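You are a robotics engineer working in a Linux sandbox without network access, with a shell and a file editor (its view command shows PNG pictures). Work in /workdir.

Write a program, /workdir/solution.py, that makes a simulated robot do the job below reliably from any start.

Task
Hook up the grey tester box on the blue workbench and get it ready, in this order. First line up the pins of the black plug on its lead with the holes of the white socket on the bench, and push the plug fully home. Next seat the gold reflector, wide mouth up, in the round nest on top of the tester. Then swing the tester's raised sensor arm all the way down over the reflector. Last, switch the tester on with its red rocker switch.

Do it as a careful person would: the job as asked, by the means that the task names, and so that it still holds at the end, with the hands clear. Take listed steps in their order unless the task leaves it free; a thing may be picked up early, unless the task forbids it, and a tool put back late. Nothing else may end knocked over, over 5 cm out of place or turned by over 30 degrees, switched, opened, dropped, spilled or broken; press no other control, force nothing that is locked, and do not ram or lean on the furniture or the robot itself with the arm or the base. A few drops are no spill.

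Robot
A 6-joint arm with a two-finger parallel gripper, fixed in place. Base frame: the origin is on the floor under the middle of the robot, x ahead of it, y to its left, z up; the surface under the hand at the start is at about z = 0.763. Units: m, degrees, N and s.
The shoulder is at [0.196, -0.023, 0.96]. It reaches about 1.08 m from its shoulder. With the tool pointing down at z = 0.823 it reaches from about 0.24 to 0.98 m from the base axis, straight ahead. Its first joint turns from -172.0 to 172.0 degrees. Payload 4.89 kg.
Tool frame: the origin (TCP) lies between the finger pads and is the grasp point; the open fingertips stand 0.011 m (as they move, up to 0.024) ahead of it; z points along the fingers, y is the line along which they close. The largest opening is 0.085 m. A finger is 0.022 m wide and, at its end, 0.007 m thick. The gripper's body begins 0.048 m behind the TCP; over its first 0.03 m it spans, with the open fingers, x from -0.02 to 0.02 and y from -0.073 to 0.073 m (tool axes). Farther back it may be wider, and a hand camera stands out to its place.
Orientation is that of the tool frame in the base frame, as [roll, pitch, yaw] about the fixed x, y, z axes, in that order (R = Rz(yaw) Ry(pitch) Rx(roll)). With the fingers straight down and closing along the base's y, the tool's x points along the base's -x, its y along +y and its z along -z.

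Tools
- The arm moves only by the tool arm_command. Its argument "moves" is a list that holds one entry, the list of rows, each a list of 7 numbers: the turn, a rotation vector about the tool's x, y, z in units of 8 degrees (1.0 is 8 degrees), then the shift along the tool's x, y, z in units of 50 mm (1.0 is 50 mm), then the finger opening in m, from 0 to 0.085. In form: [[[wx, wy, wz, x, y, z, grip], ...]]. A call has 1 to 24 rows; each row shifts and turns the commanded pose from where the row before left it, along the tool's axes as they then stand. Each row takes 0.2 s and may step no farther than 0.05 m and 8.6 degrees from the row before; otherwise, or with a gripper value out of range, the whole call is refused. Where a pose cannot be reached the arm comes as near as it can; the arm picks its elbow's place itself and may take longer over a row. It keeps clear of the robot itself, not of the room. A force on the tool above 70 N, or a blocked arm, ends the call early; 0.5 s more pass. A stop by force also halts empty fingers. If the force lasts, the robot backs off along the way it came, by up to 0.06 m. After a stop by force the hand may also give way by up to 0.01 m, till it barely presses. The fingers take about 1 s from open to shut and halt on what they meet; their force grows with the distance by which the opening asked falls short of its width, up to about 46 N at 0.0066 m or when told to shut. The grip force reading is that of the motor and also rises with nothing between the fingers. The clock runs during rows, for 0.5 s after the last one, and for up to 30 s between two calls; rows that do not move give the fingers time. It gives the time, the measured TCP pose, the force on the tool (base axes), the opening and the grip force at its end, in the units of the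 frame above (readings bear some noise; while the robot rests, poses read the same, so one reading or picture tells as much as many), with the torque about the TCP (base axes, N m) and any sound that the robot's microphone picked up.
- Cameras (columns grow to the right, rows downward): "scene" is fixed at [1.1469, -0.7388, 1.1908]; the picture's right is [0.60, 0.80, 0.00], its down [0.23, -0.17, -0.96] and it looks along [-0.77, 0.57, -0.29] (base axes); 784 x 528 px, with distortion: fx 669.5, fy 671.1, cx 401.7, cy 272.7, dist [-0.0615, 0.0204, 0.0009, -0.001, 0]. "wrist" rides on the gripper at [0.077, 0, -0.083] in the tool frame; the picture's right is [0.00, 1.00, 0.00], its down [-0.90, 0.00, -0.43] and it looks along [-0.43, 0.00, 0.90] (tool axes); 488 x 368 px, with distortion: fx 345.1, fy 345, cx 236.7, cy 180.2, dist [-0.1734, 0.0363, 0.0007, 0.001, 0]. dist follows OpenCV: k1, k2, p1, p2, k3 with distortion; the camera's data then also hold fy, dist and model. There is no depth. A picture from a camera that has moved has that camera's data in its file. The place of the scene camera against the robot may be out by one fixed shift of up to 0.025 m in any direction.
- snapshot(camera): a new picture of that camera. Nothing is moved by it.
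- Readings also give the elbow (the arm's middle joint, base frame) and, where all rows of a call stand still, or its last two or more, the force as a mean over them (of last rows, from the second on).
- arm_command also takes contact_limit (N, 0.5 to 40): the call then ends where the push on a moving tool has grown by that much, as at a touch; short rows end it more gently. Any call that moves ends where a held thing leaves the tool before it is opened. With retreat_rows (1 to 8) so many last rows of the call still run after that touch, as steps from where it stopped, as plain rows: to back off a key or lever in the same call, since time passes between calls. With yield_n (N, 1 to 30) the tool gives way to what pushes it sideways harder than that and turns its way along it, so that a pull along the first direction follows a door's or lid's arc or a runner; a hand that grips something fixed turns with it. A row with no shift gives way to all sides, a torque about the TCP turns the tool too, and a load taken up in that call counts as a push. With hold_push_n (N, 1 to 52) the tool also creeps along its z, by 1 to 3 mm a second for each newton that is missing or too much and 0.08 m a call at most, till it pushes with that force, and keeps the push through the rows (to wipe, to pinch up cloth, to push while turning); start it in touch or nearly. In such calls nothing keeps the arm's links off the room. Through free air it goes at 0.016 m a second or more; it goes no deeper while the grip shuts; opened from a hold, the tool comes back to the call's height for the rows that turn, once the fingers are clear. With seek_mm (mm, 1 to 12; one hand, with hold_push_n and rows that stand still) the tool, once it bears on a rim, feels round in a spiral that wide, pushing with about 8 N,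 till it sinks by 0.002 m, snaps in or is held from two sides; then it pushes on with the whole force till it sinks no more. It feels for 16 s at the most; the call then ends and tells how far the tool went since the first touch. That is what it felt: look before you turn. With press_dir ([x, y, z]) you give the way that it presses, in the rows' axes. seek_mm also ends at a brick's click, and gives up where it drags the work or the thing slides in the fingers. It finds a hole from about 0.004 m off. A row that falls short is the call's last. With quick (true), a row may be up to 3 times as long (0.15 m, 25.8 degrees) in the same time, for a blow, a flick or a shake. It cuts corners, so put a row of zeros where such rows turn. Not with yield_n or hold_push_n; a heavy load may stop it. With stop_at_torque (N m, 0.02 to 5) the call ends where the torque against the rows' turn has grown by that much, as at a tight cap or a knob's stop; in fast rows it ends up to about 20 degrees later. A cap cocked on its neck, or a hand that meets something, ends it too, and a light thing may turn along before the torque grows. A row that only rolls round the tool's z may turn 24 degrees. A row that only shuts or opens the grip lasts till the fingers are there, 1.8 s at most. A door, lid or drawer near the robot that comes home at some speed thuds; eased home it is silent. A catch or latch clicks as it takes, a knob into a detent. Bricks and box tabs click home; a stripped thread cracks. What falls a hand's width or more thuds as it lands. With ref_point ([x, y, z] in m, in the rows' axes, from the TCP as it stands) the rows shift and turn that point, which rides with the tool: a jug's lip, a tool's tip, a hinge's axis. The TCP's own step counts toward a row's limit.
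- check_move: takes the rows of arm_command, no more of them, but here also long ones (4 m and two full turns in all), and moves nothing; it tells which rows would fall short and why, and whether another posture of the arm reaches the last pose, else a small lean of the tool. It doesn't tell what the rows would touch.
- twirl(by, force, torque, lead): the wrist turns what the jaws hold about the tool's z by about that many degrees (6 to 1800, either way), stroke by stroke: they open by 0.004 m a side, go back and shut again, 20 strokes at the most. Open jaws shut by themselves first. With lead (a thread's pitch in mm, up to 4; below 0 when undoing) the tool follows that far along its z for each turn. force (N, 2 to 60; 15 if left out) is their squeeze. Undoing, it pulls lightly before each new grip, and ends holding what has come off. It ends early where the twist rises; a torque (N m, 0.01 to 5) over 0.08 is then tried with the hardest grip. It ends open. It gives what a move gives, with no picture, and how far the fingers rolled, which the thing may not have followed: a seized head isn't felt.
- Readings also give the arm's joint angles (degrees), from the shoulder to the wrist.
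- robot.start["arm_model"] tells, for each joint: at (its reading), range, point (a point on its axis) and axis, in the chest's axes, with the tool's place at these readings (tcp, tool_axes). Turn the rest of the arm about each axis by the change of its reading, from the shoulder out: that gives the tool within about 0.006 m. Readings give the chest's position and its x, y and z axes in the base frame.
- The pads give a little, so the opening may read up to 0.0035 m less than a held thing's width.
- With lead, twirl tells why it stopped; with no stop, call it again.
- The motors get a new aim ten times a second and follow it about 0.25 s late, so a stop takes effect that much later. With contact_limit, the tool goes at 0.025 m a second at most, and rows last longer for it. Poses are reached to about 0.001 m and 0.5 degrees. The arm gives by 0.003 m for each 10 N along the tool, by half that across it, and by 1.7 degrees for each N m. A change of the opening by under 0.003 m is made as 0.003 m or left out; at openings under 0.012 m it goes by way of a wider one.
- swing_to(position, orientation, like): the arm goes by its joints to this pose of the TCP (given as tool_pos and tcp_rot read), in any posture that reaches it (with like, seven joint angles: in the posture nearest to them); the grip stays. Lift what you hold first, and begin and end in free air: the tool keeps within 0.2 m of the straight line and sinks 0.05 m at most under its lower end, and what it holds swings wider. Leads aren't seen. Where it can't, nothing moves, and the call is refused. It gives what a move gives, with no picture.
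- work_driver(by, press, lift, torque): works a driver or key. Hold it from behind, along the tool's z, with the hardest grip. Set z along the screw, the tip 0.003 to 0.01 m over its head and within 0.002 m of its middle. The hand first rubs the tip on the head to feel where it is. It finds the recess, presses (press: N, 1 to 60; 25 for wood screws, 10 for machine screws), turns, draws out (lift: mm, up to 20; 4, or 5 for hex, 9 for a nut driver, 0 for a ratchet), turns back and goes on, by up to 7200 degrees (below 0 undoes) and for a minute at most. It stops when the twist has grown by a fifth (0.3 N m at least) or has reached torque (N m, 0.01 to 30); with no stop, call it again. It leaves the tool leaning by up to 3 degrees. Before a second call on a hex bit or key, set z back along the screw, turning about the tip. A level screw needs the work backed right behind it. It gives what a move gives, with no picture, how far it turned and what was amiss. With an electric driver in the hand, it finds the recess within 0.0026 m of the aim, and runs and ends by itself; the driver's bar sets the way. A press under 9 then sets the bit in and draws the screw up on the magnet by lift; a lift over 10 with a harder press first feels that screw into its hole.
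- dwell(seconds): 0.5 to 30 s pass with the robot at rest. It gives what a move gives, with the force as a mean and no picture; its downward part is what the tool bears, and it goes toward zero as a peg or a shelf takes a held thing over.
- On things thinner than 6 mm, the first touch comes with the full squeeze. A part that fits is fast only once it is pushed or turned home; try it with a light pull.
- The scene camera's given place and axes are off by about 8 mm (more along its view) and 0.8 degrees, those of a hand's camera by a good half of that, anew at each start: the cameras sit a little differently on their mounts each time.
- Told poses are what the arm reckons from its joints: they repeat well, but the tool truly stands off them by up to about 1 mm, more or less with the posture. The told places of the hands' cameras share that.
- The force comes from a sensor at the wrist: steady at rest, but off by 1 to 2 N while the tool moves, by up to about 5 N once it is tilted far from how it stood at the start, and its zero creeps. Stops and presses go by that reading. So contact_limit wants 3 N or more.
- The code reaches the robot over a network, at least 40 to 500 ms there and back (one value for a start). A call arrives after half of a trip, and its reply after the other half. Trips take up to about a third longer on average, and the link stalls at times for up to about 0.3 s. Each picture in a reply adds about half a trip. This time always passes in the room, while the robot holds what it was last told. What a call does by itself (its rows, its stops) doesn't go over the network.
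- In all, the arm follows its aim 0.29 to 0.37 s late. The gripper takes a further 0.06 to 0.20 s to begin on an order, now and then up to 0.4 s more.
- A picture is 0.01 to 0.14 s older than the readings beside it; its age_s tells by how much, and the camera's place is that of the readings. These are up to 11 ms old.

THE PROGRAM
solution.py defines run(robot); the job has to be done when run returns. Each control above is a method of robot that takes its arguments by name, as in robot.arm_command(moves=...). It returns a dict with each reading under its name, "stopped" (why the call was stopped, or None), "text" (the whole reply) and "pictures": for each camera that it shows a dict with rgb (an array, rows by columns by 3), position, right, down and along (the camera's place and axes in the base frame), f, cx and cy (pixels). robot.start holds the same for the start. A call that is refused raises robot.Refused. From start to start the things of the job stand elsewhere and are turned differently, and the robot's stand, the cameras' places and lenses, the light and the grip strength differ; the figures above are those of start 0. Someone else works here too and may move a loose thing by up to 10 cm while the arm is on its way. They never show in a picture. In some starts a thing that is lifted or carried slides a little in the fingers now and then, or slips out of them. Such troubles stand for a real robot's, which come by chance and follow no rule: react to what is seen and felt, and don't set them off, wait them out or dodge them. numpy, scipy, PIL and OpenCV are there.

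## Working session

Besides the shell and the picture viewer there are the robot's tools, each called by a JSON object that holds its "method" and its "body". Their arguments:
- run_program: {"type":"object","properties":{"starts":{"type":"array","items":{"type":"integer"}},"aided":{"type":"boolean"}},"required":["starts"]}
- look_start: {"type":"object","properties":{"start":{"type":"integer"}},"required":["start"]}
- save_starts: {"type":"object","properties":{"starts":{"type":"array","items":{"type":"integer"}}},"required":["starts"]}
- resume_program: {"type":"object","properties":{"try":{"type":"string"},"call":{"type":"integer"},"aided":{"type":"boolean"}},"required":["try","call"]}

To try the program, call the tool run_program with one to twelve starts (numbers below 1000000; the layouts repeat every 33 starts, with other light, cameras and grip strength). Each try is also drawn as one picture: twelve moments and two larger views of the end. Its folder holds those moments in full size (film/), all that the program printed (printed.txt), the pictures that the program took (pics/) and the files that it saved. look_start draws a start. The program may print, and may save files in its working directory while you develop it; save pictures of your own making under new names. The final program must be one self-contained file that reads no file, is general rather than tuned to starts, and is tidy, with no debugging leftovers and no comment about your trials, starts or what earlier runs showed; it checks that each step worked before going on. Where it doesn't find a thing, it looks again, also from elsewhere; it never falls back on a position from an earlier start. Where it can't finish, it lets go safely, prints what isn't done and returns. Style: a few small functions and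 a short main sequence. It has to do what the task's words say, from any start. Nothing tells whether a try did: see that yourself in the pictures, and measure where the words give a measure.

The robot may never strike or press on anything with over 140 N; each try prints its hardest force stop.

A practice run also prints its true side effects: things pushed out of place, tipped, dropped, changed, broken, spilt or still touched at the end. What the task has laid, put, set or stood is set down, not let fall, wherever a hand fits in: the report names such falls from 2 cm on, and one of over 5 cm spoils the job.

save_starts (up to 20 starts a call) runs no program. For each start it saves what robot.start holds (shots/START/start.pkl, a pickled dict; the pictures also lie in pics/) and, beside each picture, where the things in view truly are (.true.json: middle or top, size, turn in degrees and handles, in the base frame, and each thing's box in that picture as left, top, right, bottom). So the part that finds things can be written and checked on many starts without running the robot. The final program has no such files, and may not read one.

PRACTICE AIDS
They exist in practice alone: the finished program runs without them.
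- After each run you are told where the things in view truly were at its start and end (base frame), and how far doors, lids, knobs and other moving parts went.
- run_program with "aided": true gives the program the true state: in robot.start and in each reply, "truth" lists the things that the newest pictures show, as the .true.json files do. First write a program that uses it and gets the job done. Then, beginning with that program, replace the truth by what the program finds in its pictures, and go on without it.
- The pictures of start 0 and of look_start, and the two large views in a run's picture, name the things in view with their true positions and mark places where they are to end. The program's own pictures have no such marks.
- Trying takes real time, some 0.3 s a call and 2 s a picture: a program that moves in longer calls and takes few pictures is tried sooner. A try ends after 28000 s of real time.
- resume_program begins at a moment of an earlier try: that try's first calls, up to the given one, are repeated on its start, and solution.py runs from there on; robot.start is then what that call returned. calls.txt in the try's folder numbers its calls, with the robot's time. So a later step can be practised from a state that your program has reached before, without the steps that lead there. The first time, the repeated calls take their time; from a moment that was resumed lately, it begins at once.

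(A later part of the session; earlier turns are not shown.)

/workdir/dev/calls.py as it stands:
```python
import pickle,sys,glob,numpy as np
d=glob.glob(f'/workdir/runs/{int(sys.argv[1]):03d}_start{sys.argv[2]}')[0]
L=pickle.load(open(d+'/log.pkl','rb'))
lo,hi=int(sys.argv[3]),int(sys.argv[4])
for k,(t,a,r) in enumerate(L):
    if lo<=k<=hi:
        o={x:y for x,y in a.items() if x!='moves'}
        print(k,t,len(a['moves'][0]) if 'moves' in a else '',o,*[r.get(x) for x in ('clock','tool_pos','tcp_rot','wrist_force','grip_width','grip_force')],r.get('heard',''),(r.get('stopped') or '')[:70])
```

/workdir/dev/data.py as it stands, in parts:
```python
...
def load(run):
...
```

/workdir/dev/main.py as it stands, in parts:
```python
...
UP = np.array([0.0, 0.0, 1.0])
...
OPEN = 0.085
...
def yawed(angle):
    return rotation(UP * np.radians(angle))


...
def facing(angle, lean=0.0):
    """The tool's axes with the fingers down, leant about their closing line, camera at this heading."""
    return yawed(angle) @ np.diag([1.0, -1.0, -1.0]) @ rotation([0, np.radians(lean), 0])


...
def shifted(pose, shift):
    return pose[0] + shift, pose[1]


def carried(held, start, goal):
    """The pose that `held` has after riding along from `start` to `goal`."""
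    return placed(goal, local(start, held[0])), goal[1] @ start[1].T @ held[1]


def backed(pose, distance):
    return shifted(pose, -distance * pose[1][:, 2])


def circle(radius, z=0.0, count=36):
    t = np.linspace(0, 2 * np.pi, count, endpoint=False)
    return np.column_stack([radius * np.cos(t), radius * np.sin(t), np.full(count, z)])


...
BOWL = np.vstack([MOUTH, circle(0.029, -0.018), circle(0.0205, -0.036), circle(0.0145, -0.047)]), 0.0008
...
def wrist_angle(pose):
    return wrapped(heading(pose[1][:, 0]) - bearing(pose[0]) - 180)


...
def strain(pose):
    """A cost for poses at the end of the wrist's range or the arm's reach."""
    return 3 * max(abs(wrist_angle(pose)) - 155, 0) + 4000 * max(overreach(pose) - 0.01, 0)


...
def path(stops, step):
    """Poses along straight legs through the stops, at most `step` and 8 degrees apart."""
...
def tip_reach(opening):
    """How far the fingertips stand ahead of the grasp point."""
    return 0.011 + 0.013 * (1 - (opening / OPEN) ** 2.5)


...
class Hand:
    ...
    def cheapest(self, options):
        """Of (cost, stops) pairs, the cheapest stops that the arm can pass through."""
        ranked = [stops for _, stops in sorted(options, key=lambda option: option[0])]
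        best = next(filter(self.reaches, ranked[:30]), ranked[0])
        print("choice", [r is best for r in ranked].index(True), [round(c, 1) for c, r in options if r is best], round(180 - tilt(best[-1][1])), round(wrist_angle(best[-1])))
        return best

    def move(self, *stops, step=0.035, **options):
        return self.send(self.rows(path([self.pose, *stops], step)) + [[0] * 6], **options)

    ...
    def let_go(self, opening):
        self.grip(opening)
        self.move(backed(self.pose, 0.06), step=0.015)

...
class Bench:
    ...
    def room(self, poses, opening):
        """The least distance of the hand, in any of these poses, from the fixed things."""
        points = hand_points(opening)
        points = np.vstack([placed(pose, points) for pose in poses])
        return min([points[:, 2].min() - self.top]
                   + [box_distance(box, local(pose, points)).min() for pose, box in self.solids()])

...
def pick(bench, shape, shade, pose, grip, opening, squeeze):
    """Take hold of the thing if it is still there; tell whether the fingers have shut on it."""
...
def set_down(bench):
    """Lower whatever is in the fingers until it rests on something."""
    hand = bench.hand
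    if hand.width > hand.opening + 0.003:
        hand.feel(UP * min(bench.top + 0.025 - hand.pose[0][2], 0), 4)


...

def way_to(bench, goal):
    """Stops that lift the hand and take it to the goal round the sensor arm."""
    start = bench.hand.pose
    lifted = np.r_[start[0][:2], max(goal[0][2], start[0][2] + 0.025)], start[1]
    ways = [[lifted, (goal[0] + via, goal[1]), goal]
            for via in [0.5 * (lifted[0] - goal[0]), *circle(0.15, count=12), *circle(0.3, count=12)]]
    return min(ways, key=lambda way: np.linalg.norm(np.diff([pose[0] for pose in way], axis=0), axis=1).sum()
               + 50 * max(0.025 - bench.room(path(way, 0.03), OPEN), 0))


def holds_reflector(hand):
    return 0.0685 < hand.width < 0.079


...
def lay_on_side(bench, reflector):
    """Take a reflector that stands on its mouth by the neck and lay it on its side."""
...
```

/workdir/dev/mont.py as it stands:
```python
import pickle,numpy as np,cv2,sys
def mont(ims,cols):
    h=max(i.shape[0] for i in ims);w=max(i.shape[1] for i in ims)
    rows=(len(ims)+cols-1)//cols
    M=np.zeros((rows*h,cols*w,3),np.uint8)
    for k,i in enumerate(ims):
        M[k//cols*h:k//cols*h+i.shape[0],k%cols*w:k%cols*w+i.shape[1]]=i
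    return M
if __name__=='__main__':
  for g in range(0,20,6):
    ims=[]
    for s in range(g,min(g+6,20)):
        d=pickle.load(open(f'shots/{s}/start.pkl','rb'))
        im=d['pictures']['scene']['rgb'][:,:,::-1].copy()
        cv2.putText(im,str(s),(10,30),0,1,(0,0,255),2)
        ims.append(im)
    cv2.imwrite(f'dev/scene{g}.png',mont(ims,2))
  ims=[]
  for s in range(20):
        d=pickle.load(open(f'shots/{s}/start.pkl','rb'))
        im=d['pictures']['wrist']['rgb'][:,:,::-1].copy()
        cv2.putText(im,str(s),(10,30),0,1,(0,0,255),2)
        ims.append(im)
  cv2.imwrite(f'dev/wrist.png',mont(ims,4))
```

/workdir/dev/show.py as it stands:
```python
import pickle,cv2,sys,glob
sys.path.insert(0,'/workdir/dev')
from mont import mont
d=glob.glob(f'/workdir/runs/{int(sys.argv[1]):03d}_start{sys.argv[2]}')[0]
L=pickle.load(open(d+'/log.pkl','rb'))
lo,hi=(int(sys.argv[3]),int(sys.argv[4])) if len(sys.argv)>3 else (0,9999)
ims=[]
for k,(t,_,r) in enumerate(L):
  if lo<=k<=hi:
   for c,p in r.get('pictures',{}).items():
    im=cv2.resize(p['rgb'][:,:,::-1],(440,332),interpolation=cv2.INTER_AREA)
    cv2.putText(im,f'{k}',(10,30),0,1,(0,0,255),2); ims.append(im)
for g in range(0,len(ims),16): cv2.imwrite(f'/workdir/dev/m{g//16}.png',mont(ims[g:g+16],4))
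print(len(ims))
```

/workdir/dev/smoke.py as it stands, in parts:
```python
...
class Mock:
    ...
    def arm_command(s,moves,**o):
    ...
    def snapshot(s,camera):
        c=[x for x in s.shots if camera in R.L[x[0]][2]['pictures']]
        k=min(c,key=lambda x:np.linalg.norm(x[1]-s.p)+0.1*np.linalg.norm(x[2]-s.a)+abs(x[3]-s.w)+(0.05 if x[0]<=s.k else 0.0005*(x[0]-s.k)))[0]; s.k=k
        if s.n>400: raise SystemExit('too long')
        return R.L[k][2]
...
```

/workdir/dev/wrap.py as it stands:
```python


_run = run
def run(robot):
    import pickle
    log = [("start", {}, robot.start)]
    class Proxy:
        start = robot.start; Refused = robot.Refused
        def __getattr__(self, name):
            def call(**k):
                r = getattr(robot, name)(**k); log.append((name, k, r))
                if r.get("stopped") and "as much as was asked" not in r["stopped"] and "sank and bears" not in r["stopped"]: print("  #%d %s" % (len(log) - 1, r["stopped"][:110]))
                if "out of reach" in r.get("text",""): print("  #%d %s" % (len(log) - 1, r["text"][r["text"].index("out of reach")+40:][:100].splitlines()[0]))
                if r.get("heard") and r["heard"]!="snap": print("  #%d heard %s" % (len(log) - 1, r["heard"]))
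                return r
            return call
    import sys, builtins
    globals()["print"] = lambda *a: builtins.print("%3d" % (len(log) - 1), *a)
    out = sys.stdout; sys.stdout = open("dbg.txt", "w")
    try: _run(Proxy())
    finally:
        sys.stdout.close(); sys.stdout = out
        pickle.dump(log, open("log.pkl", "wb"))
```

```bash
cd /workdir/dev; cat ../runs/017_start50/dbg.txt | cut -c1-200; python show.py 17 50
```

```text
 14 found [ 0.6188 -0.441   0.7889] [ 0.8674 -0.0672  0.7859] 120.0 [-0.2  -2.34 -0.41 -2.66 -0.76  0.15] 48.82 48.82
 24 reflector [ 0.6615 -0.1623  0.7433] 179.4 0.65
 25 choice 0 [np.float64(0.0)] 62 7
 28 recheck [ 3.7 -1.8  2.9] 0.69
 37 reflector [ 0.6615 -0.1625  0.7436] 179.9 0.69
 38 choice 0 [np.float64(0.0)] 62 7
 41 recheck [ 3.8 -1.5  2.9] 0.72
 43 width 0.036
 44   #44 stopped in row 6: the held thing left the tool; the commanded pose is now the measured one
 55 reflector [ 0.6615 -0.163   0.7435] 179.5 0.66
 56 choice 0 [np.float64(0.0)] 62 7
 59 recheck [ 3.7 -1.5  2.8] 0.68
 61 width 0.0356
 62   #62 stopped in row 6: the held thing left the tool; the commanded pose is now the measured one
 73 reflector [ 0.6621 -0.1633  0.7429] 179.2 0.65
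 74 choice 0 [np.float64(0.0)] 62 7
 77 recheck [ 3.7 -1.6  3.2] 0.66
 86 reflector [ 0.662  -0.1634  0.7434] 179.9 0.65
 87 choice 0 [np.float64(0.0)] 62 7
 90 recheck [ 3.7 -1.6  3. ] 0.69
 99 reflector [ 0.6621 -0.1632  0.7434] 179.6 0.65
100 choice 0 [np.float64(0.0)] 62 7
103 recheck [ 3.8 -1.6  3.1] 0.7
103 Stopped: the reflector is not seated. Not done: seat reflector, swing sensor arm, switch on
40
```

View /workdir/dev/m0.png

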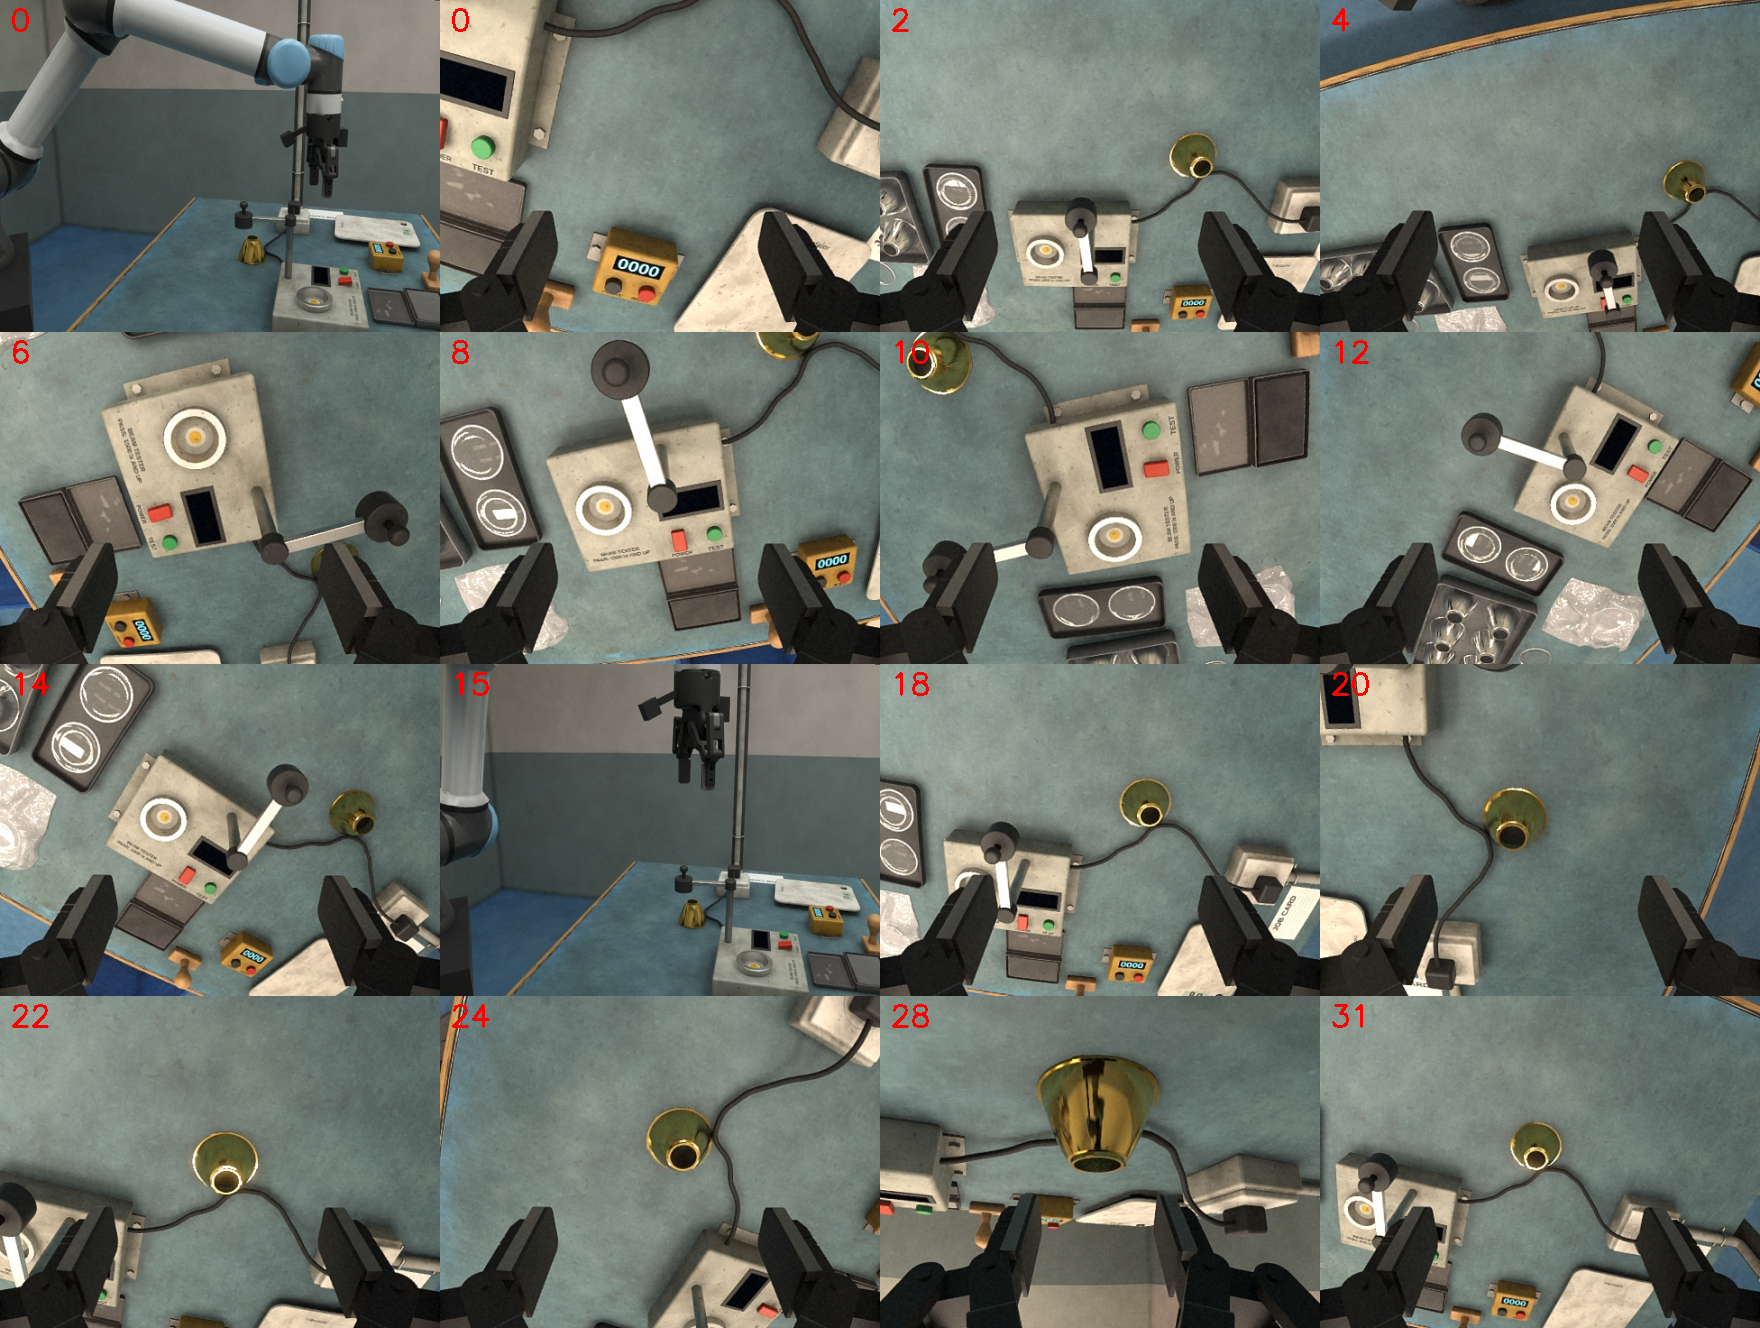

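```bash
cd /workdir/dev; cat > wrapresume.py <<'E'

_run2 = run
def find_fixtures(bench):
    bench.hand.mount[:] = np.array([-2.93, -3.25, 0.57, -2.29, 1.87, -7.]) / 1000
    bench.tester = np.array([0.6188, -0.4409, 0.7973]), yawed(48.76)
    bench.socket = np.array([0.866, -0.0662, 0.7944]), yawed(48.75)
    bench.arm_angle = 119.5
    print("found [ 0.6188 -0.4409  0.7973] [ 0.866  -0.0662  0.7944] 119.5 [-2.93 -3.25  0.57 -2.29  1.87 -7.  ] 48.76 48.75")
def plug_in(bench): pass
def run(robot):
    class P:
        Refused = robot.Refused
        def __getattr__(self, n): return getattr(robot, n)
    p = P()
    r = dict(robot.arm_command(moves=[[[0] * 6 + [0.085]]]))
    r["pictures"] = {c: robot.snapshot(camera=c)["pictures"][c] for c in ("scene", "wrist")}
    p.start = r
    _run2(p)
E
cat main.py wrap.py wrapresume.py > ../solution.py
python - <<'E'
import pickle,cv2
L=pickle.load(open('/workdir/runs/017_start50/log.pkl','rb'))
im=L[28][2]['pictures']['wrist']['rgb'][:,:,::-1]
cv2.imwrite('m0.png',cv2.resize(im[50:210,150:330],None,fx=4,fy=4,interpolation=cv2.INTER_CUBIC))
E
```

```text
(no output)
```

{"method": "resume_program", "body": {"try": "016_start50", "call": 93}}

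```text
start 50: the program ran to its end; ended at 371 s after 114 calls; force stops 0; side effects: none; picture: runs/018_start50/film.png
truly, at the start (base frame, m): tester plug middle [0.747, -0.173, 0.776], turned 68.0 degrees; socket middle [0.866, -0.066, 0.782], turned 49.0 degrees; gold reflector middle [0.535, -0.18, 0.775], turned 42.0 degrees; tester nest top [0.619, -0.441, 0.796], turned 49.0 degrees; sensor arm middle [0.573, -0.309, 0.904], turned to 120.0 degrees (shut 0.0, open 120.0); power switch middle [0.713, -0.424, 0.802], turned to -12.0 degrees (shut -12.0, open 12.0); reflector middle [0.371, -0.605, 0.779], turned -139.0 degrees; frosted lens middle [0.452, -0.499, 0.757], turned 49.0 degrees; black lens tray middle [0.483, -0.529, 0.76], turned 46.0 degrees
truly, at the end (base frame, m): tester plug middle [0.866, -0.066, 0.799], turned 49.0 degrees; socket middle [0.866, -0.066, 0.782], turned 49.0 degrees; gold reflector middle [0.66, -0.16, 0.775], turned 56.0 degrees; tester nest top [0.619, -0.441, 0.796], turned 49.0 degrees; sensor arm middle [0.573, -0.309, 0.904], turned to 120.0 degrees (shut 0.0, open 120.0); power switch middle [0.713, -0.424, 0.802], turned to -12.0 degrees (shut -12.0, open 12.0); tester lead middle [0.747, -0.175, 0.773]; test button middle [0.741, -0.392, 0.801], slid to -0.0 (shut 0.0, open 0.003); black lens tray middle [0.483, -0.529, 0.76], turned 46.0 degrees; count button middle [0.925, -0.367, 0.791], slid to -0.0 (shut 0.0, open 0.003); reset button middle [0.949, -0.34, 0.791], slid to -0.0 (shut 0.0, open 0.003)
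truly, parts that move: sensor arm turns from 0 (shut) to 120 (open) degrees: 120 at the start, 120 to 120 on the way, 120 at the end; power switch turns from -12 (shut) to 12 (open) degrees: -12 at the start, -12 to -12 on the way, -12 at the end; test button slides from 0 (shut) to 3 (open) mm: -0 at the start, -0 to -0 on the way, -0 at the end; count button slides from 0 (shut) to 3 (open) mm: -0 at the start, -0 to -0 on the way, -0 at the end; reset button slides from 0 (shut) to 3 (open) mm: -0 at the start, -0 to -0 on the way, -0 at the end
```

```bash
cd /workdir/dev; cat ../runs/018_start50/dbg.txt | cut -c1-200
```

```text
  0 found [ 0.6188 -0.4409  0.7973] [ 0.866  -0.0662  0.7944] 119.5 [-2.93 -3.25  0.57 -2.29  1.87 -7.  ] 48.76 48.75
 10 reflector [ 0.6616 -0.1624  0.7521] 179.4 0.69
 11 choice 0 [np.float64(0.0)] 62 7
 14 recheck [-0.4  0.1 -1. ] 0.71
 16 width 0.0216
 17   #17 stopped in row 4: the held thing left the tool; the commanded pose is now the measured one
 28 reflector [ 0.6617 -0.1618  0.7515] 179.5 0.68
 29 choice 0 [np.float64(0.0)] 62 7
 32 recheck [-0.2 -0.1 -0.3] 0.72
 34 width 0.0292
 35   #35 stopped in row 5: the held thing left the tool; the commanded pose is now the measured one
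 46 reflector [ 0.6614 -0.162   0.7514] 179.4 0.67
 47 choice 0 [np.float64(0.0)] 62 7
 50 recheck [-0.2 -0.  -0.5] 0.72
 52 width 0.0292
 53   #53 stopped in row 4: the held thing left the tool; the commanded pose is now the measured one
 64 reflector [ 0.6616 -0.1603  0.7522] 179.4 0.66
 65 choice 0 [np.float64(0.0)] 62 6
 68 recheck [-0.2 -0.  -1. ] 0.72
 70 width 0.022
 71   #71 stopped in row 4: the held thing left the tool; the commanded pose is now the measured one
 82 reflector [ 0.6618 -0.1602  0.7515] 179.6 0.66
 83 choice 0 [np.float64(0.0)] 62 6
 86 recheck [-0.3  0.2 -0.3] 0.69
 88 width 0.0292
 89   #89 stopped in row 4: the held thing left the tool; the commanded pose is now the measured one
100 reflector [ 0.6615 -0.1604  0.7517] 179.8 0.65
101 choice 0 [np.float64(0.0)] 62 6
104 recheck [-0.4  0.  -0.6] 0.72
106 width 0.0292
107   #107 stopped in row 4: the held thing left the tool; the commanded pose is now the measured one
109 Stopped: the reflector is not seated. Not done: seat reflector, swing sensor arm, switch on
```

View /workdir/dev/m0.png

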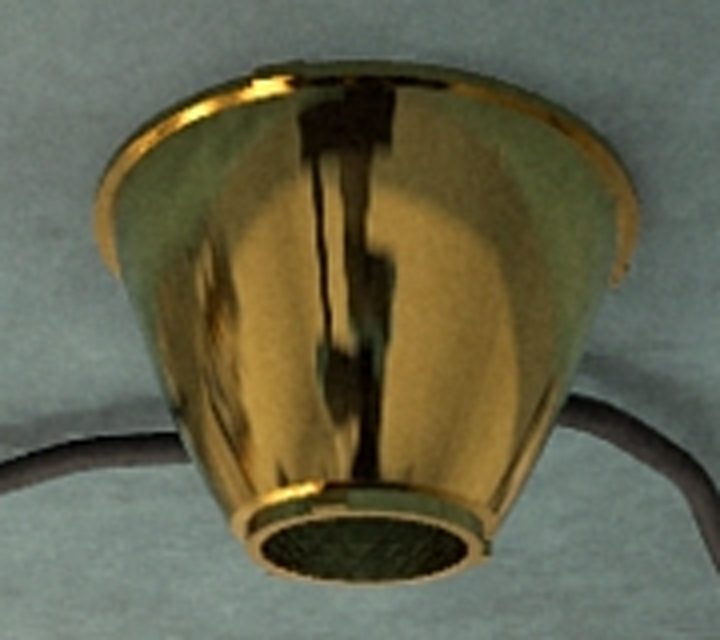

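```bash
cd /workdir/dev; ls ../runs | tail -5; grep -n "def lay_on_side" -A 18 main.py; python calls.py 18 50 32 37 | cut -c1-250; python calls.py 17 50 41 46 | cut -c1-250
```

```text
016_start52
016_start70
016_start74
017_start50
018_start50
965:def lay_on_side(bench, reflector):
966-    """Take a reflector that stands on its mouth by the neck and lay it on its side."""
967-    neck, pad_corner = placed(reflector, 0.83 * REFLECTOR_FOOT), [0.011, 0.0, tip_reach(0.03)]
968-    options = []
969-    for turn in range(0, 360, 20):
970-        grip, laid = ((neck - facing(turn, lean) @ pad_corner, facing(turn, lean)) for lean in (-45, 62))
971-        stops = [backed(grip, 0.06), grip, shifted(grip, UP * 0.03), shifted(laid, UP * 0.03), laid]
972-        options.append((4000 * max(0.008 - bench.room(path(stops, 0.02), 0.05), 0)
973-                        + strain(grip) + strain(laid) + abs(wrist_angle(grip)) / 360, stops))
974-    _, grip, lifted, turned, _ = bench.hand.cheapest(options)
975-    if pick(bench, BOWL, not_gold, reflector, grip, 0.05, 0.022):
976-        bench.hand.move(lifted, turned, step=0.006)
977-        set_down(bench)
978-        bench.hand.let_go(0.05)
979-
980-
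981-def reflector_seated(bench):
982-    """Whether the reflector's rim is seen where it lies when the foot is down in the nest."""
983-    home = shifted(bench.tester, -REFLECTOR_FOOT)
32 snapshot  {'camera': 'wrist'} None None None None None None  
33 arm_command 12 {'contact_limit': 6} 230.0 [0.6535, -0.1592, 0.814] [-179.8, 45.0, 160.0] [0.6, 1.2, 1.6] 0.0504 0.1  
34 arm_command 1 {} 232.2 [0.6533, -0.159, 0.8215] [-179.8, 45.7, 160.0] [-1.2, 2.0, 15.8] 0.0292 29.7  
35 arm_command 19 {} 233.7 [0.6545, -0.1594, 0.8371] [179.8, 43.7, 159.7] [-0.1, 1.9, 0.9] 0.0216 0.1  stopped in row 5: the held thing left the tool; the commanded pose is 
36 arm_command 1 {} 235.1 [0.6545, -0.1594, 0.8372] [179.8, 43.7, 159.7] [0.1, 1.8, 0.7] 0.0496 0.1  
37 arm_command 5 {} 236.9 [0.616, -0.1449, 0.8801] [179.8, 43.7, 159.7] [0.8, 1.0, 1.5] 0.0496 0.1  
41 snapshot  {'camera': 'wrist'} None None None None None None  
42 arm_command 12 {'contact_limit': 6} 243.7 [0.6536, -0.1601, 0.8063] [-179.8, 44.6, 159.9] [-0.1, 1.4, 1.4] 0.05 0.1  
43 arm_command 1 {} 245.2 [0.653, -0.1599, 0.8149] [-179.7, 45.5, 160.0] [-0.7, 2.3, 21.5] 0.036 52.1  
44 arm_command 19 {} 247.0 [0.657, -0.1609, 0.8258] [-180.0, 36.9, 160.2] [-0.3, 1.0, 1.4] 0.022 0.1  stopped in row 6: the held thing left the tool; the commanded pose is 
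45 arm_command 1 {} 248.4 [0.657, -0.1609, 0.826] [-180.0, 36.9, 160.3] [-0.2, 1.1, 1.6] 0.05 0.1  
46 arm_command 5 {} 250.2 [0.6229, -0.149, 0.8738] [180.0, 36.9, 160.2] [1.0, 1.3, 1.1] 0.05 0.1  
```

```bash
cd /workdir/dev; python - <<'E'
s=open('main.py').read()
a=s.index('def lay_on_side'); b=s.index('def reflector_seated')
s=s[:a]+'''def lay_on_side(bench, reflector):
    """Take a reflector that stands on its mouth by the rim, with the pads' corners, and tip it over."""
    rim, corner = reflector[0] - UP * 0.001, [0.011, 0.0, tip_reach(0.073)]
    options = []
    for turn in range(0, 360, 20):
        grip = rim - facing(turn, -35) @ corner, facing(turn, -35)
        laid = rim + UP * 0.06 - facing(turn, 65) @ corner, facing(turn, 65)
        stops = [backed(grip, 0.06), grip, shifted(grip, UP * 0.06), laid]
        options.append((4000 * max(0.008 - bench.room(path(stops, 0.02), OPEN), 0)
                        + strain(grip) + strain(laid) + abs(wrist_angle(grip)) / 360, stops))
    _, grip, *stops = bench.hand.cheapest(options)
    if pick(bench, BOWL, not_gold, reflector, grip, OPEN, 0.064):
        bench.hand.move(*stops, step=0.01)
        set_down(bench)
        bench.hand.let_go(OPEN)


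'''+s[b:]
open('main.py','w').write(s)
E
cat main.py wrap.py wrapresume.py > ../solution.py
```

```text
(no output)
```

{"method": "resume_program", "body": {"try": "016_start50", "call": 93}}

```text
start 50: the program ran to its end; ended at 389 s after 115 calls; force stops 0; side effects: none; picture: runs/019_start50/film.png
truly, at the start (base frame, m): tester plug middle [0.747, -0.173, 0.776], turned 68.0 degrees; socket middle [0.866, -0.066, 0.782], turned 49.0 degrees; gold reflector middle [0.535, -0.18, 0.775], turned 42.0 degrees; tester nest top [0.619, -0.441, 0.796], turned 49.0 degrees; sensor arm middle [0.573, -0.309, 0.904], turned to 120.0 degrees (shut 0.0, open 120.0); power switch middle [0.713, -0.424, 0.802], turned to -12.0 degrees (shut -12.0, open 12.0); reflector middle [0.371, -0.605, 0.779], turned -139.0 degrees; frosted lens middle [0.452, -0.499, 0.757], turned 49.0 degrees; black lens tray middle [0.483, -0.529, 0.76], turned 46.0 degrees
truly, at the end (base frame, m): tester plug middle [0.866, -0.066, 0.799], turned 49.0 degrees; socket middle [0.866, -0.066, 0.782], turned 49.0 degrees; gold reflector middle [0.618, -0.44, 0.82], turned -48.0 degrees; tester nest top [0.619, -0.441, 0.796], turned 49.0 degrees; sensor arm middle [0.621, -0.42, 0.904], turned to -0.0 degrees (shut 0.0, open 120.0); power switch middle [0.714, -0.425, 0.802], turned to 12.0 degrees (shut -12.0, open 12.0); test button middle [0.741, -0.392, 0.801], slid to -0.0 (shut 0.0, open 0.003); ink pad middle [0.818, -0.495, 0.759], turned 49.0 degrees; tester lead middle [0.747, -0.175, 0.773]; count button middle [0.925, -0.367, 0.791], slid to -0.0 (shut 0.0, open 0.003); reset button middle [0.949, -0.34, 0.791], slid to -0.0 (shut 0.0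, open 0.003); rubber stamp middle [0.936, -0.465, 0.79], turned 49.0 degrees; black lens tray middle [0.483, -0.529, 0.76], turned 46.0 degrees; bench scale middle [1.039, -0.217, 0.76], turned 45.0 degrees
truly, parts that move: sensor arm turns from 0 (shut) to 120 (open) degrees: 120 at the start, -0 to 120 on the way, -0 at the end; power switch turns from -12 (shut) to 12 (open) degrees: -12 at the start, -12 to 12 on the way, 12 at the end; test button slides from 0 (shut) to 3 (open) mm: -0 at the start, -0 to -0 on the way, -0 at the end; count button slides from 0 (shut) to 3 (open) mm: -0 at the start, -0 to -0 on the way, -0 at the end; reset button slides from 0 (shut) to 3 (open) mm: -0 at the start, -0 to -0 on the way, -0 at the end; bench scale tare button slides from 0 (shut) to 2 (open) mm: -0 at the start, -0 to -0 on the way, -0 at the end
```

```bash
cd /workdir/dev; cat ../runs/019_start50/dbg.txt | cut -c1-200;  python calls.py 19 50 14 22 | cut -c1-200
```

```text
  0 found [ 0.6188 -0.4409  0.7973] [ 0.866  -0.0662  0.7944] 119.5 [-2.93 -3.25  0.57 -2.29  1.87 -7.  ] 48.76 48.75
 10 reflector [ 0.6615 -0.1625  0.7516] 179.5 0.7
 11 choice 0 [np.float64(25.3)] 65 7
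 14 recheck [-0.4 -0.1 -0. ] 0.75
 16 width 0.07
 17   #17 stopped in row 8: the held thing left the tool; the commanded pose is now the measured one
 28 reflector [ 0.6623 -0.1673  0.7514] 179.1 0.67
 29 choice 0 [np.float64(26.3)] 65 7
 32 recheck [-0.5 -0.2 -0.3] 0.68
 34 width 0.0712
 37   #37 rm can: row 1 (row 1: joint 3 at its end (1 is at the shoulder); short by 0.008 m and 0.0 degrees)
 46 reflector [ 0.6432 -0.146   0.7901] 59.2 0.77
 47 choice 0 [np.float64(8.5)] 24 -11
 50 recheck [-1.1  0.4 -0.4] 0.73
 52 width 0.074
 53 choice 0 [np.float64(3.4)] 35 11
 54   #54 rm can: row 17 (row 17: joint 3 at its end (1 is at the shoulder); short by 0.017 m and 4.0 degrees)
 57   #57 rm can: row 3 (row 3: joint 3 at its end (1 is at the shoulder); short by 0.008 m and 0.0 degrees)
 66 reflector [ 0.8377 -0.267   0.7989] 1.2 0.92
 67 choice 0 [np.float64(0.0)] 0 111
 71 recheck [-0.1 -0.7  1.2] 0.89
 73 width 0.0736
 74 choice 0 [np.float64(1.6)] 1 -3
 77 in hand [ 0.2  0.3 -2.5  1.4] -25939
 78 choice 0 [np.float64(2.3)] 2 -3
 80 set [ 0.4 -0.3 -0.5]
 88 off [ 0.4  1.4 -0.8] 0.8 0.72
 94 knob 119.2 [-5.9, 4.7, 0.6]
 95 knob 3.9 [-2.6, 0.7, -0.2]
103 arm angle 0.0
107 switch 10 1.2
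108 switch 16 3.9
109 switch 24 4.0
112 display 0.3 2.13
14 snapshot  {'camera': 'wrist'} None None None None None None  
15 arm_command 13 {'contact_limit': 6} 197.0 [0.6611, -0.1628, 0.7687] [-179.9, 34.7, 160.0] [0.0, 1.6, 1.4] 0.0848 0.0  
16 arm_command 1 {} 199.2 [0.6619, -0.1627, 0.7735] [179.9, 34.7, 159.8] [-1.7, 0.6, 10.2] 0.07 26.0  
17 arm_command 20 {} 201.5 [0.6637, -0.164, 0.8212] [-180.0, 21.3, 160.2] [0.4, 0.3, 0.8] 0.064 0.1  stopped in row 8: the held thing left the tool; the commanded pose is 
18 arm_command 1 {} 202.9 [0.6638, -0.1641, 0.8213] [-180.0, 21.3, 160.2] [0.3, 0.4, 0.5] 0.0852 0.1  
19 arm_command 6 {} 204.9 [0.643, -0.1566, 0.8771] [-180.0, 21.3, 160.2] [0.1, 0.3, 0.4] 0.0852 0.0  
20 arm_command 1 {} 206.0 [0.6431, -0.1565, 0.8771] [-180.0, 21.3, 160.2] [-0.1, 0.5, 0.1] 0.0852 0.1  
21 arm_command 8 {} 208.4 [0.5682, -0.1163, 1.0954] [179.9, 0.1, 153.3] [0.1, -0.5, -0.6] 0.0852 0.0  
22 snapshot  {'camera': 'wrist'} None None None None None None  
```

```bash
cd /workdir/dev; python calls.py 19 50 52 58 | cut -c1-200; python - <<'E'
s=open('main.py').read()
a=s.index('def lay_on_side'); b=s.index('def reflector_seated')
s=s[:a]+'''def lay_on_side(bench, reflector):
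    """Take a reflector that stands on its mouth by the rim and roll it over the rim's edge."""
    options = []
    for turn in range(0, 360, 20):
        tool = facing(turn, -20)
        grip = reflector[0] - tool @ [0.011, 0.0, tip_reach(0.073)], tool
        edge = reflector[0] + yawed(turn) @ [-0.037, 0.0, 0.0]
        roll = [carried(grip, (edge, tool), (edge + UP * 0.002, facing(turn, lean))) for lean in range(-10, 71, 10)]
        stops = [backed(grip, 0.06), grip, *roll, backed(roll[-1], 0.06)]
        options.append((4000 * max(0.008 - bench.room(stops, OPEN), 0) + abs(wrist_angle(grip)) / 360, stops))
    _, grip, *roll, _ = bench.hand.cheapest(options)
    if pick(bench, BOWL, not_gold, reflector, grip, OPEN, 0.064):
        bench.hand.move(*roll, contact_limit=15)
        bench.hand.let_go(OPEN)


'''+s[b:]
a=s.index('def way_to'); b=s.index('def holds_reflector')
s=s[:a]+'''def way_to(bench, goal):
    """Stops that lift the hand and take it to the goal round the sensor arm."""
    start = bench.hand.pose
    lifted = np.r_[start[0][:2], max(goal[0][2], start[0][2] + 0.025)], start[1]
    options = []
    for via in [0.5 * (lifted[0] - goal[0]), *circle(0.15, count=12), *circle(0.3, count=12)]:
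        stops = [lifted, shifted(goal, via), goal]
        length = np.linalg.norm(goal[0] + via - lifted[0]) + np.linalg.norm(via)
        options.append((length + 50 * max(0.025 - bench.room(path(stops, 0.03), OPEN), 0), stops))
    return bench.hand.cheapest(options)


'''+s[b:]
open('main.py','w').write(s)
E
cat main.py wrap.py wrapresume.py > ../solution.py
```

```text
52 arm_command 1 {} 264.9 [0.6454, -0.1476, 0.7851] [-179.6, 24.2, 142.6] [0.4, 0.7, 1.3] 0.074 40.7  
53 check_move 11 {} None None None None None None  
54 arm_command 24 {} 269.9 [0.8288, -0.26, 0.867] [-180.0, -22.7, 143.0] [-0.1, 0.3, -0.8] 0.074 40.0  
55 arm_command 24 {'contact_limit': 4} 274.6 [0.8284, -0.2601, 0.7971] [-180.0, -22.6, 143.0] [0.0, 0.4, 0.6] 0.074 39.8  stopped in row 20: the force on the tool changed by as much as was ask
56 arm_command 1 {} 276.0 [0.8284, -0.2601, 0.7971] [-180.0, -22.6, 143.0] [-0.2, 0.1, -0.2] 0.0852 0.1  
57 arm_command 6 {} 277.5 [0.8365, -0.2669, 0.823] [180.0, -22.5, 143.0] [0.1, 0.8, -0.3] 0.0852 0.0  
58 arm_command 1 {} 278.6 [0.8363, -0.2667, 0.8228] [180.0, -22.6, 143.0] [0.1, 0.8, -0.6] 0.0852 0.0  
```

{"method": "resume_program", "body": {"try": "016_start50", "call": 93}}

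```text
start 50: the program ran to its end; ended at 324 s after 80 calls; force stops 0; side effects: none; picture: runs/020_start50/film.png
truly, at the start (base frame, m): tester plug middle [0.747, -0.173, 0.776], turned 68.0 degrees; socket middle [0.866, -0.066, 0.782], turned 49.0 degrees; gold reflector middle [0.535, -0.18, 0.775], turned 42.0 degrees; tester nest top [0.619, -0.441, 0.796], turned 49.0 degrees; sensor arm middle [0.573, -0.309, 0.904], turned to 120.0 degrees (shut 0.0, open 120.0); power switch middle [0.713, -0.424, 0.802], turned to -12.0 degrees (shut -12.0, open 12.0); reflector middle [0.371, -0.605, 0.779], turned -139.0 degrees; frosted lens middle [0.452, -0.499, 0.757], turned 49.0 degrees; black lens tray middle [0.483, -0.529, 0.76], turned 46.0 degrees
truly, at the end (base frame, m): tester plug middle [0.866, -0.066, 0.799], turned 49.0 degrees; socket middle [0.866, -0.066, 0.782], turned 49.0 degrees; gold reflector middle [0.619, -0.441, 0.82], turned -71.0 degrees; tester nest top [0.619, -0.441, 0.796], turned 49.0 degrees; sensor arm middle [0.621, -0.42, 0.904], turned to -0.0 degrees (shut 0.0, open 120.0); power switch middle [0.714, -0.425, 0.802], turned to 12.0 degrees (shut -12.0, open 12.0); test button middle [0.741, -0.392, 0.801], slid to -0.0 (shut 0.0, open 0.003); ink pad middle [0.818, -0.495, 0.759], turned 49.0 degrees; tester lead middle [0.747, -0.175, 0.772]; count button middle [0.925, -0.367, 0.791], slid to -0.0 (shut 0.0, open 0.003); reset button middle [0.949, -0.34, 0.791], slid to -0.0 (shut 0.0, open 0.003); rubber stamp middle [0.936, -0.465, 0.79], turned 49.0 degrees; black lens tray middle [0.483, -0.529, 0.76], turned 46.0 degrees; bench scale middle [1.039, -0.217, 0.76], turned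 45.0 degrees
truly, parts that move: sensor arm turns from 0 (shut) to 120 (open) degrees: 120 at the start, -0 to 120 on the way, -0 at the end; power switch turns from -12 (shut) to 12 (open) degrees: -12 at the start, -12 to 12 on the way, 12 at the end; test button slides from 0 (shut) to 3 (open) mm: -0 at the start, -0 to -0 on the way, -0 at the end; count button slides from 0 (shut) to 3 (open) mm: -0 at the start, -0 to -0 on the way, -0 at the end; reset button slides from 0 (shut) to 3 (open) mm: -0 at the start, -0 to -0 on the way, -0 at the end
```

```bash
cd /workdir/dev; cat ../runs/020_start50/dbg.txt | cut -c1-200;  python calls.py 20 50 14 20 | cut -c1-200
```

```text
  0 found [ 0.6188 -0.4409  0.7973] [ 0.866  -0.0662  0.7944] 119.5 [-2.93 -3.25  0.57 -2.29  1.87 -7.  ] 48.76 48.75
 10 reflector [ 0.6616 -0.1624  0.7516] 179.9 0.69
 13 choice 2 [np.float64(29.6)] 70 97
 17 recheck [-0.2 -0.5  0.1] 0.7
 19 width 0.07
 31 reflector [ 0.7084 -0.031   0.7886] 58.3 0.78
 32 choice 0 [np.float64(9.9)] 23 20
 35 recheck [ 0.4 -0.1  0.3] 0.63
 37 width 0.074
 38 choice 0 [np.float64(2.2)] 35 102
 39 choice 0 [np.float64(0.7)] 35 99
 42 in hand [-0.9 -0.4  2.2  0.2] -22016
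 43 choice 0 [np.float64(2.9)] 37 102
 45 set [-0.   0.2  0.1]
 53 off [ 0.5  0.3 -0.4] 0.9 0.75
 59 knob 119.7 [-5.1, 3.8, 0.8]
 60 knob 3.6 [-2.4, 1.2, 0.1]
 68 arm angle 0.0
 72 switch 10 1.2
 73 switch 16 3.8
 74 switch 24 3.9
 77 display 0.29 2.2
14 arm_command 1 {} 188.9 [0.6508, -0.1046, 0.996] [-179.6, -0.3, 72.7] [-0.4, 0.1, -0.2] 0.0848 0.0  
15 arm_command 24 {} 194.5 [0.6583, -0.1678, 0.981] [-179.7, 17.5, -121.8] [0.3, 0.7, 0.7] 0.0848 0.1  
16 arm_command 9 {} 197.3 [0.6592, -0.1762, 0.8218] [-179.7, 20.0, -100.2] [0.8, 0.4, 0.9] 0.0848 0.0  
17 snapshot  {'camera': 'wrist'} None None None None None None  
18 arm_command 13 {'contact_limit': 6} 201.0 [0.6621, -0.1577, 0.7699] [179.8, 20.1, -99.8] [0.0, 0.4, 0.3] 0.0848 0.1  
19 arm_command 1 {} 203.2 [0.663, -0.1588, 0.771] [-179.8, 19.8, -99.9] [1.6, -0.8, 4.0] 0.07 28.2  
20 arm_command 19 {'contact_limit': 15} 207.8 [0.6706, -0.1067, 0.7851] [178.9, -69.9, -98.8] [-1.8, 1.0, 0.0] 0.07 28.3  
```

```bash
cd /workdir; for d in runs/00[789]_* runs/01[12]_*; do echo -n "${d##*/}: "; grep -cE "^ *[0-9]* ?plug \[" $d/dbg.txt | tr '\n' ' '; grep -cE "reflector \[" $d/dbg.txt | tr '\n' ' '; grep -E "recheck|#" $d/dbg.txt | cut -c1-70 | tr -s ' ' | tr '\n' ';' | cut -c1-230; echo; done
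```

```text
007_start0: 1 1 recheck [ 0.6 -0.1 -0.7] 0.79; #39 stopped in row 10: it sank and bears again, or is held from two ;recheck [ 1.1 1.3 -0.8] 0.68; #78 stopped in row 2: the held thing left the tool; the commanded po;

008_start1: 1 1 recheck [-0.4 0.2 0.7] 0.94; #49 stopped in row 10: it sank and bears again, or is held from two ;recheck [ 1.2 1. -1.4] 0.88;

008_start2: 1 2 recheck [ 0.5 -0.1 -0.3] 0.68; #41 stopped in row 10: it sank and bears again, or is held from two ;recheck [ 0.2 1.9 -1.5] 0.83;

008_start3: 1 1 recheck [ 0.7 -0.1 -1.2] 0.93; #43 stopped in row 10: it sank and bears again, or is held from two ;recheck [ 1.8 2. -1.6] 0.85;

008_start4: 1 1 recheck [-0.2 -0.2 -0.2] 0.91; #44 stopped in row 10: it sank and bears again, or is held from two ;recheck [ 0. 1.8 -1.3] 0.79;

008_start5: 1 1 recheck [0. 0.3 0. ] 0.95; #39 stopped in row 10: it sank and bears again, or is held from two ;recheck [ 0.4 2.2 -1.4] 0.87;

008_start6: 1 5 recheck [-0.5 -0.5 -0.8] 0.85; #46 stopped in row 10: it sank and bears again, or is held from two ;recheck [ 0.7 2.1 -2. ] 0.85;recheck [ 0.2 2.7 -3.1] 0.75;recheck [ 0.4 2.8 -2.5] 0.75;recheck [ 0.6 3. -2.2] 0.72;recheck [ 0.1 3

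009_start10: 1 1  38 recheck [ 1. -0.3 -0.3] 0.84; 66 recheck [ 1. -0.5 -1.3] 0.76;

009_start11: 1 1  38 recheck [-0. -0.1 -0.1] 0.93; 64 recheck [ 0.9 0.7 -1.2] 0.78;

009_start12: 1 1  34 recheck [-0.1 0.3 -0. ] 0.95; 61 recheck [ 0.3 -0.1 -1.7] 0.71;

009_start13: 1 1  46 recheck [ 0.1 -0.1 0.2] 0.95; 73 recheck [ 0.2 0.1 -1.1] 0.68;

009_start14: 2 1  38 recheck [-0.6 -0.2 -0.4] 0.93; 66 recheck [ 0.9 0.3 -1.5] 0.62;

009_start15: 1 1  32 recheck [-0. -0.6 -0.3] 0.93; 69 recheck [ 0.3 -1. -0.5] 0.64;

009_start16: 1 1  40 recheck [ 0. -0.4 -0.4] 0.95; 66 recheck [ 1.7 -0.1 -0.6] 0.81;

009_start7: 1 1  36 recheck [ 0.3 -0.2 -0.3] 0.87; 63 recheck [-0.5 -0.5 0.1] 0.72;

009_start8: 22 0  32 recheck [ 0.5 0.3 -0. ] 0.88; 52 #52 stopped in row 6: the arm was blocked; the commanded pose is;

009_start9: 1 1  36 recheck [-0.3 -0.1 0. ] 0.96; 63 recheck [-0.6 -0.3 -1.2] 0.84;

011_start17: 1 2  38 recheck [-0.4 -0.3 -0.5] 0.91; 66 recheck [ 0. -0.1 1.3] 0.9;

011_start18: 1 2  36 recheck [ 0.7 0.4 -0.5] 0.78; 64 recheck [-0. -0.2 1.5] 0.82;

011_start19: 1 2  32 recheck [ 0.2 0.2 -0.1] 0.93; 60 recheck [-0.1 -0.2 1.3] 0.88;

011_start8: 1 2  32 recheck [ 0.3 0.3 -0.5] 0.89; 60 recheck [-0. -0. 1.6] 0.69;

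012_start33: 1 2  34 recheck [ 0.3 -0.2 -0.5] 0.71; 62 recheck [-1. -0.4 2.7] 0.63;

012_start34: 1 2  34 recheck [-0.1 -0.1 0. ] 0.94; 62 recheck [-0.3 -0.7 1.5] 0.86;

012_start35: 1 2  34 recheck [ 0.1 0.3 -0.9] 0.61; 62 recheck [-0.6 -0.4 2.1] 0.89;

012_start36: 1 2  36 recheck [ 0.3 -0.3 -0.2] 0.94; 64 recheck [ 0.1 -0.8 1.3] 0.87;

012_start37: 1 2  32 recheck [ 0.3 -0.2 -0.2] 0.91; 61 recheck [-0.1 -0. 1.8] 0.86;

012_start38: 1 4  38 recheck [-0.3 -0. -0. ] 0.91; 66 recheck [ 0.1 -0.2 1.7] 0.88;

012_start39: 1 2  38 recheck [ 0.2 -0.5 -0. ] 0.94; 67 recheck [-0.3 -0.5 1.6] 0.9;

012_start40: 1 2  32 recheck [-0.1 0.1 -0.3] 0.84; 61 recheck [-0.5 -0.6 1.9] 0.69;

012_start41: 1 2  38 recheck [ 0.5 0.3 -0.4] 0.88; 66 recheck [ 0.1 -0.9 2.6] 0.69;

012_start42: 1 2  34 recheck [-0.2 -0.4 -0.4] 0.94; 62 recheck [-0.4 -0.3 1.6] 0.9;
```

```bash
cd /workdir; (cat dev/main.py; echo "DROP=(1,2)"; cat dev/wrapdrop.py) > solution.py
```

```text
(no output)
```

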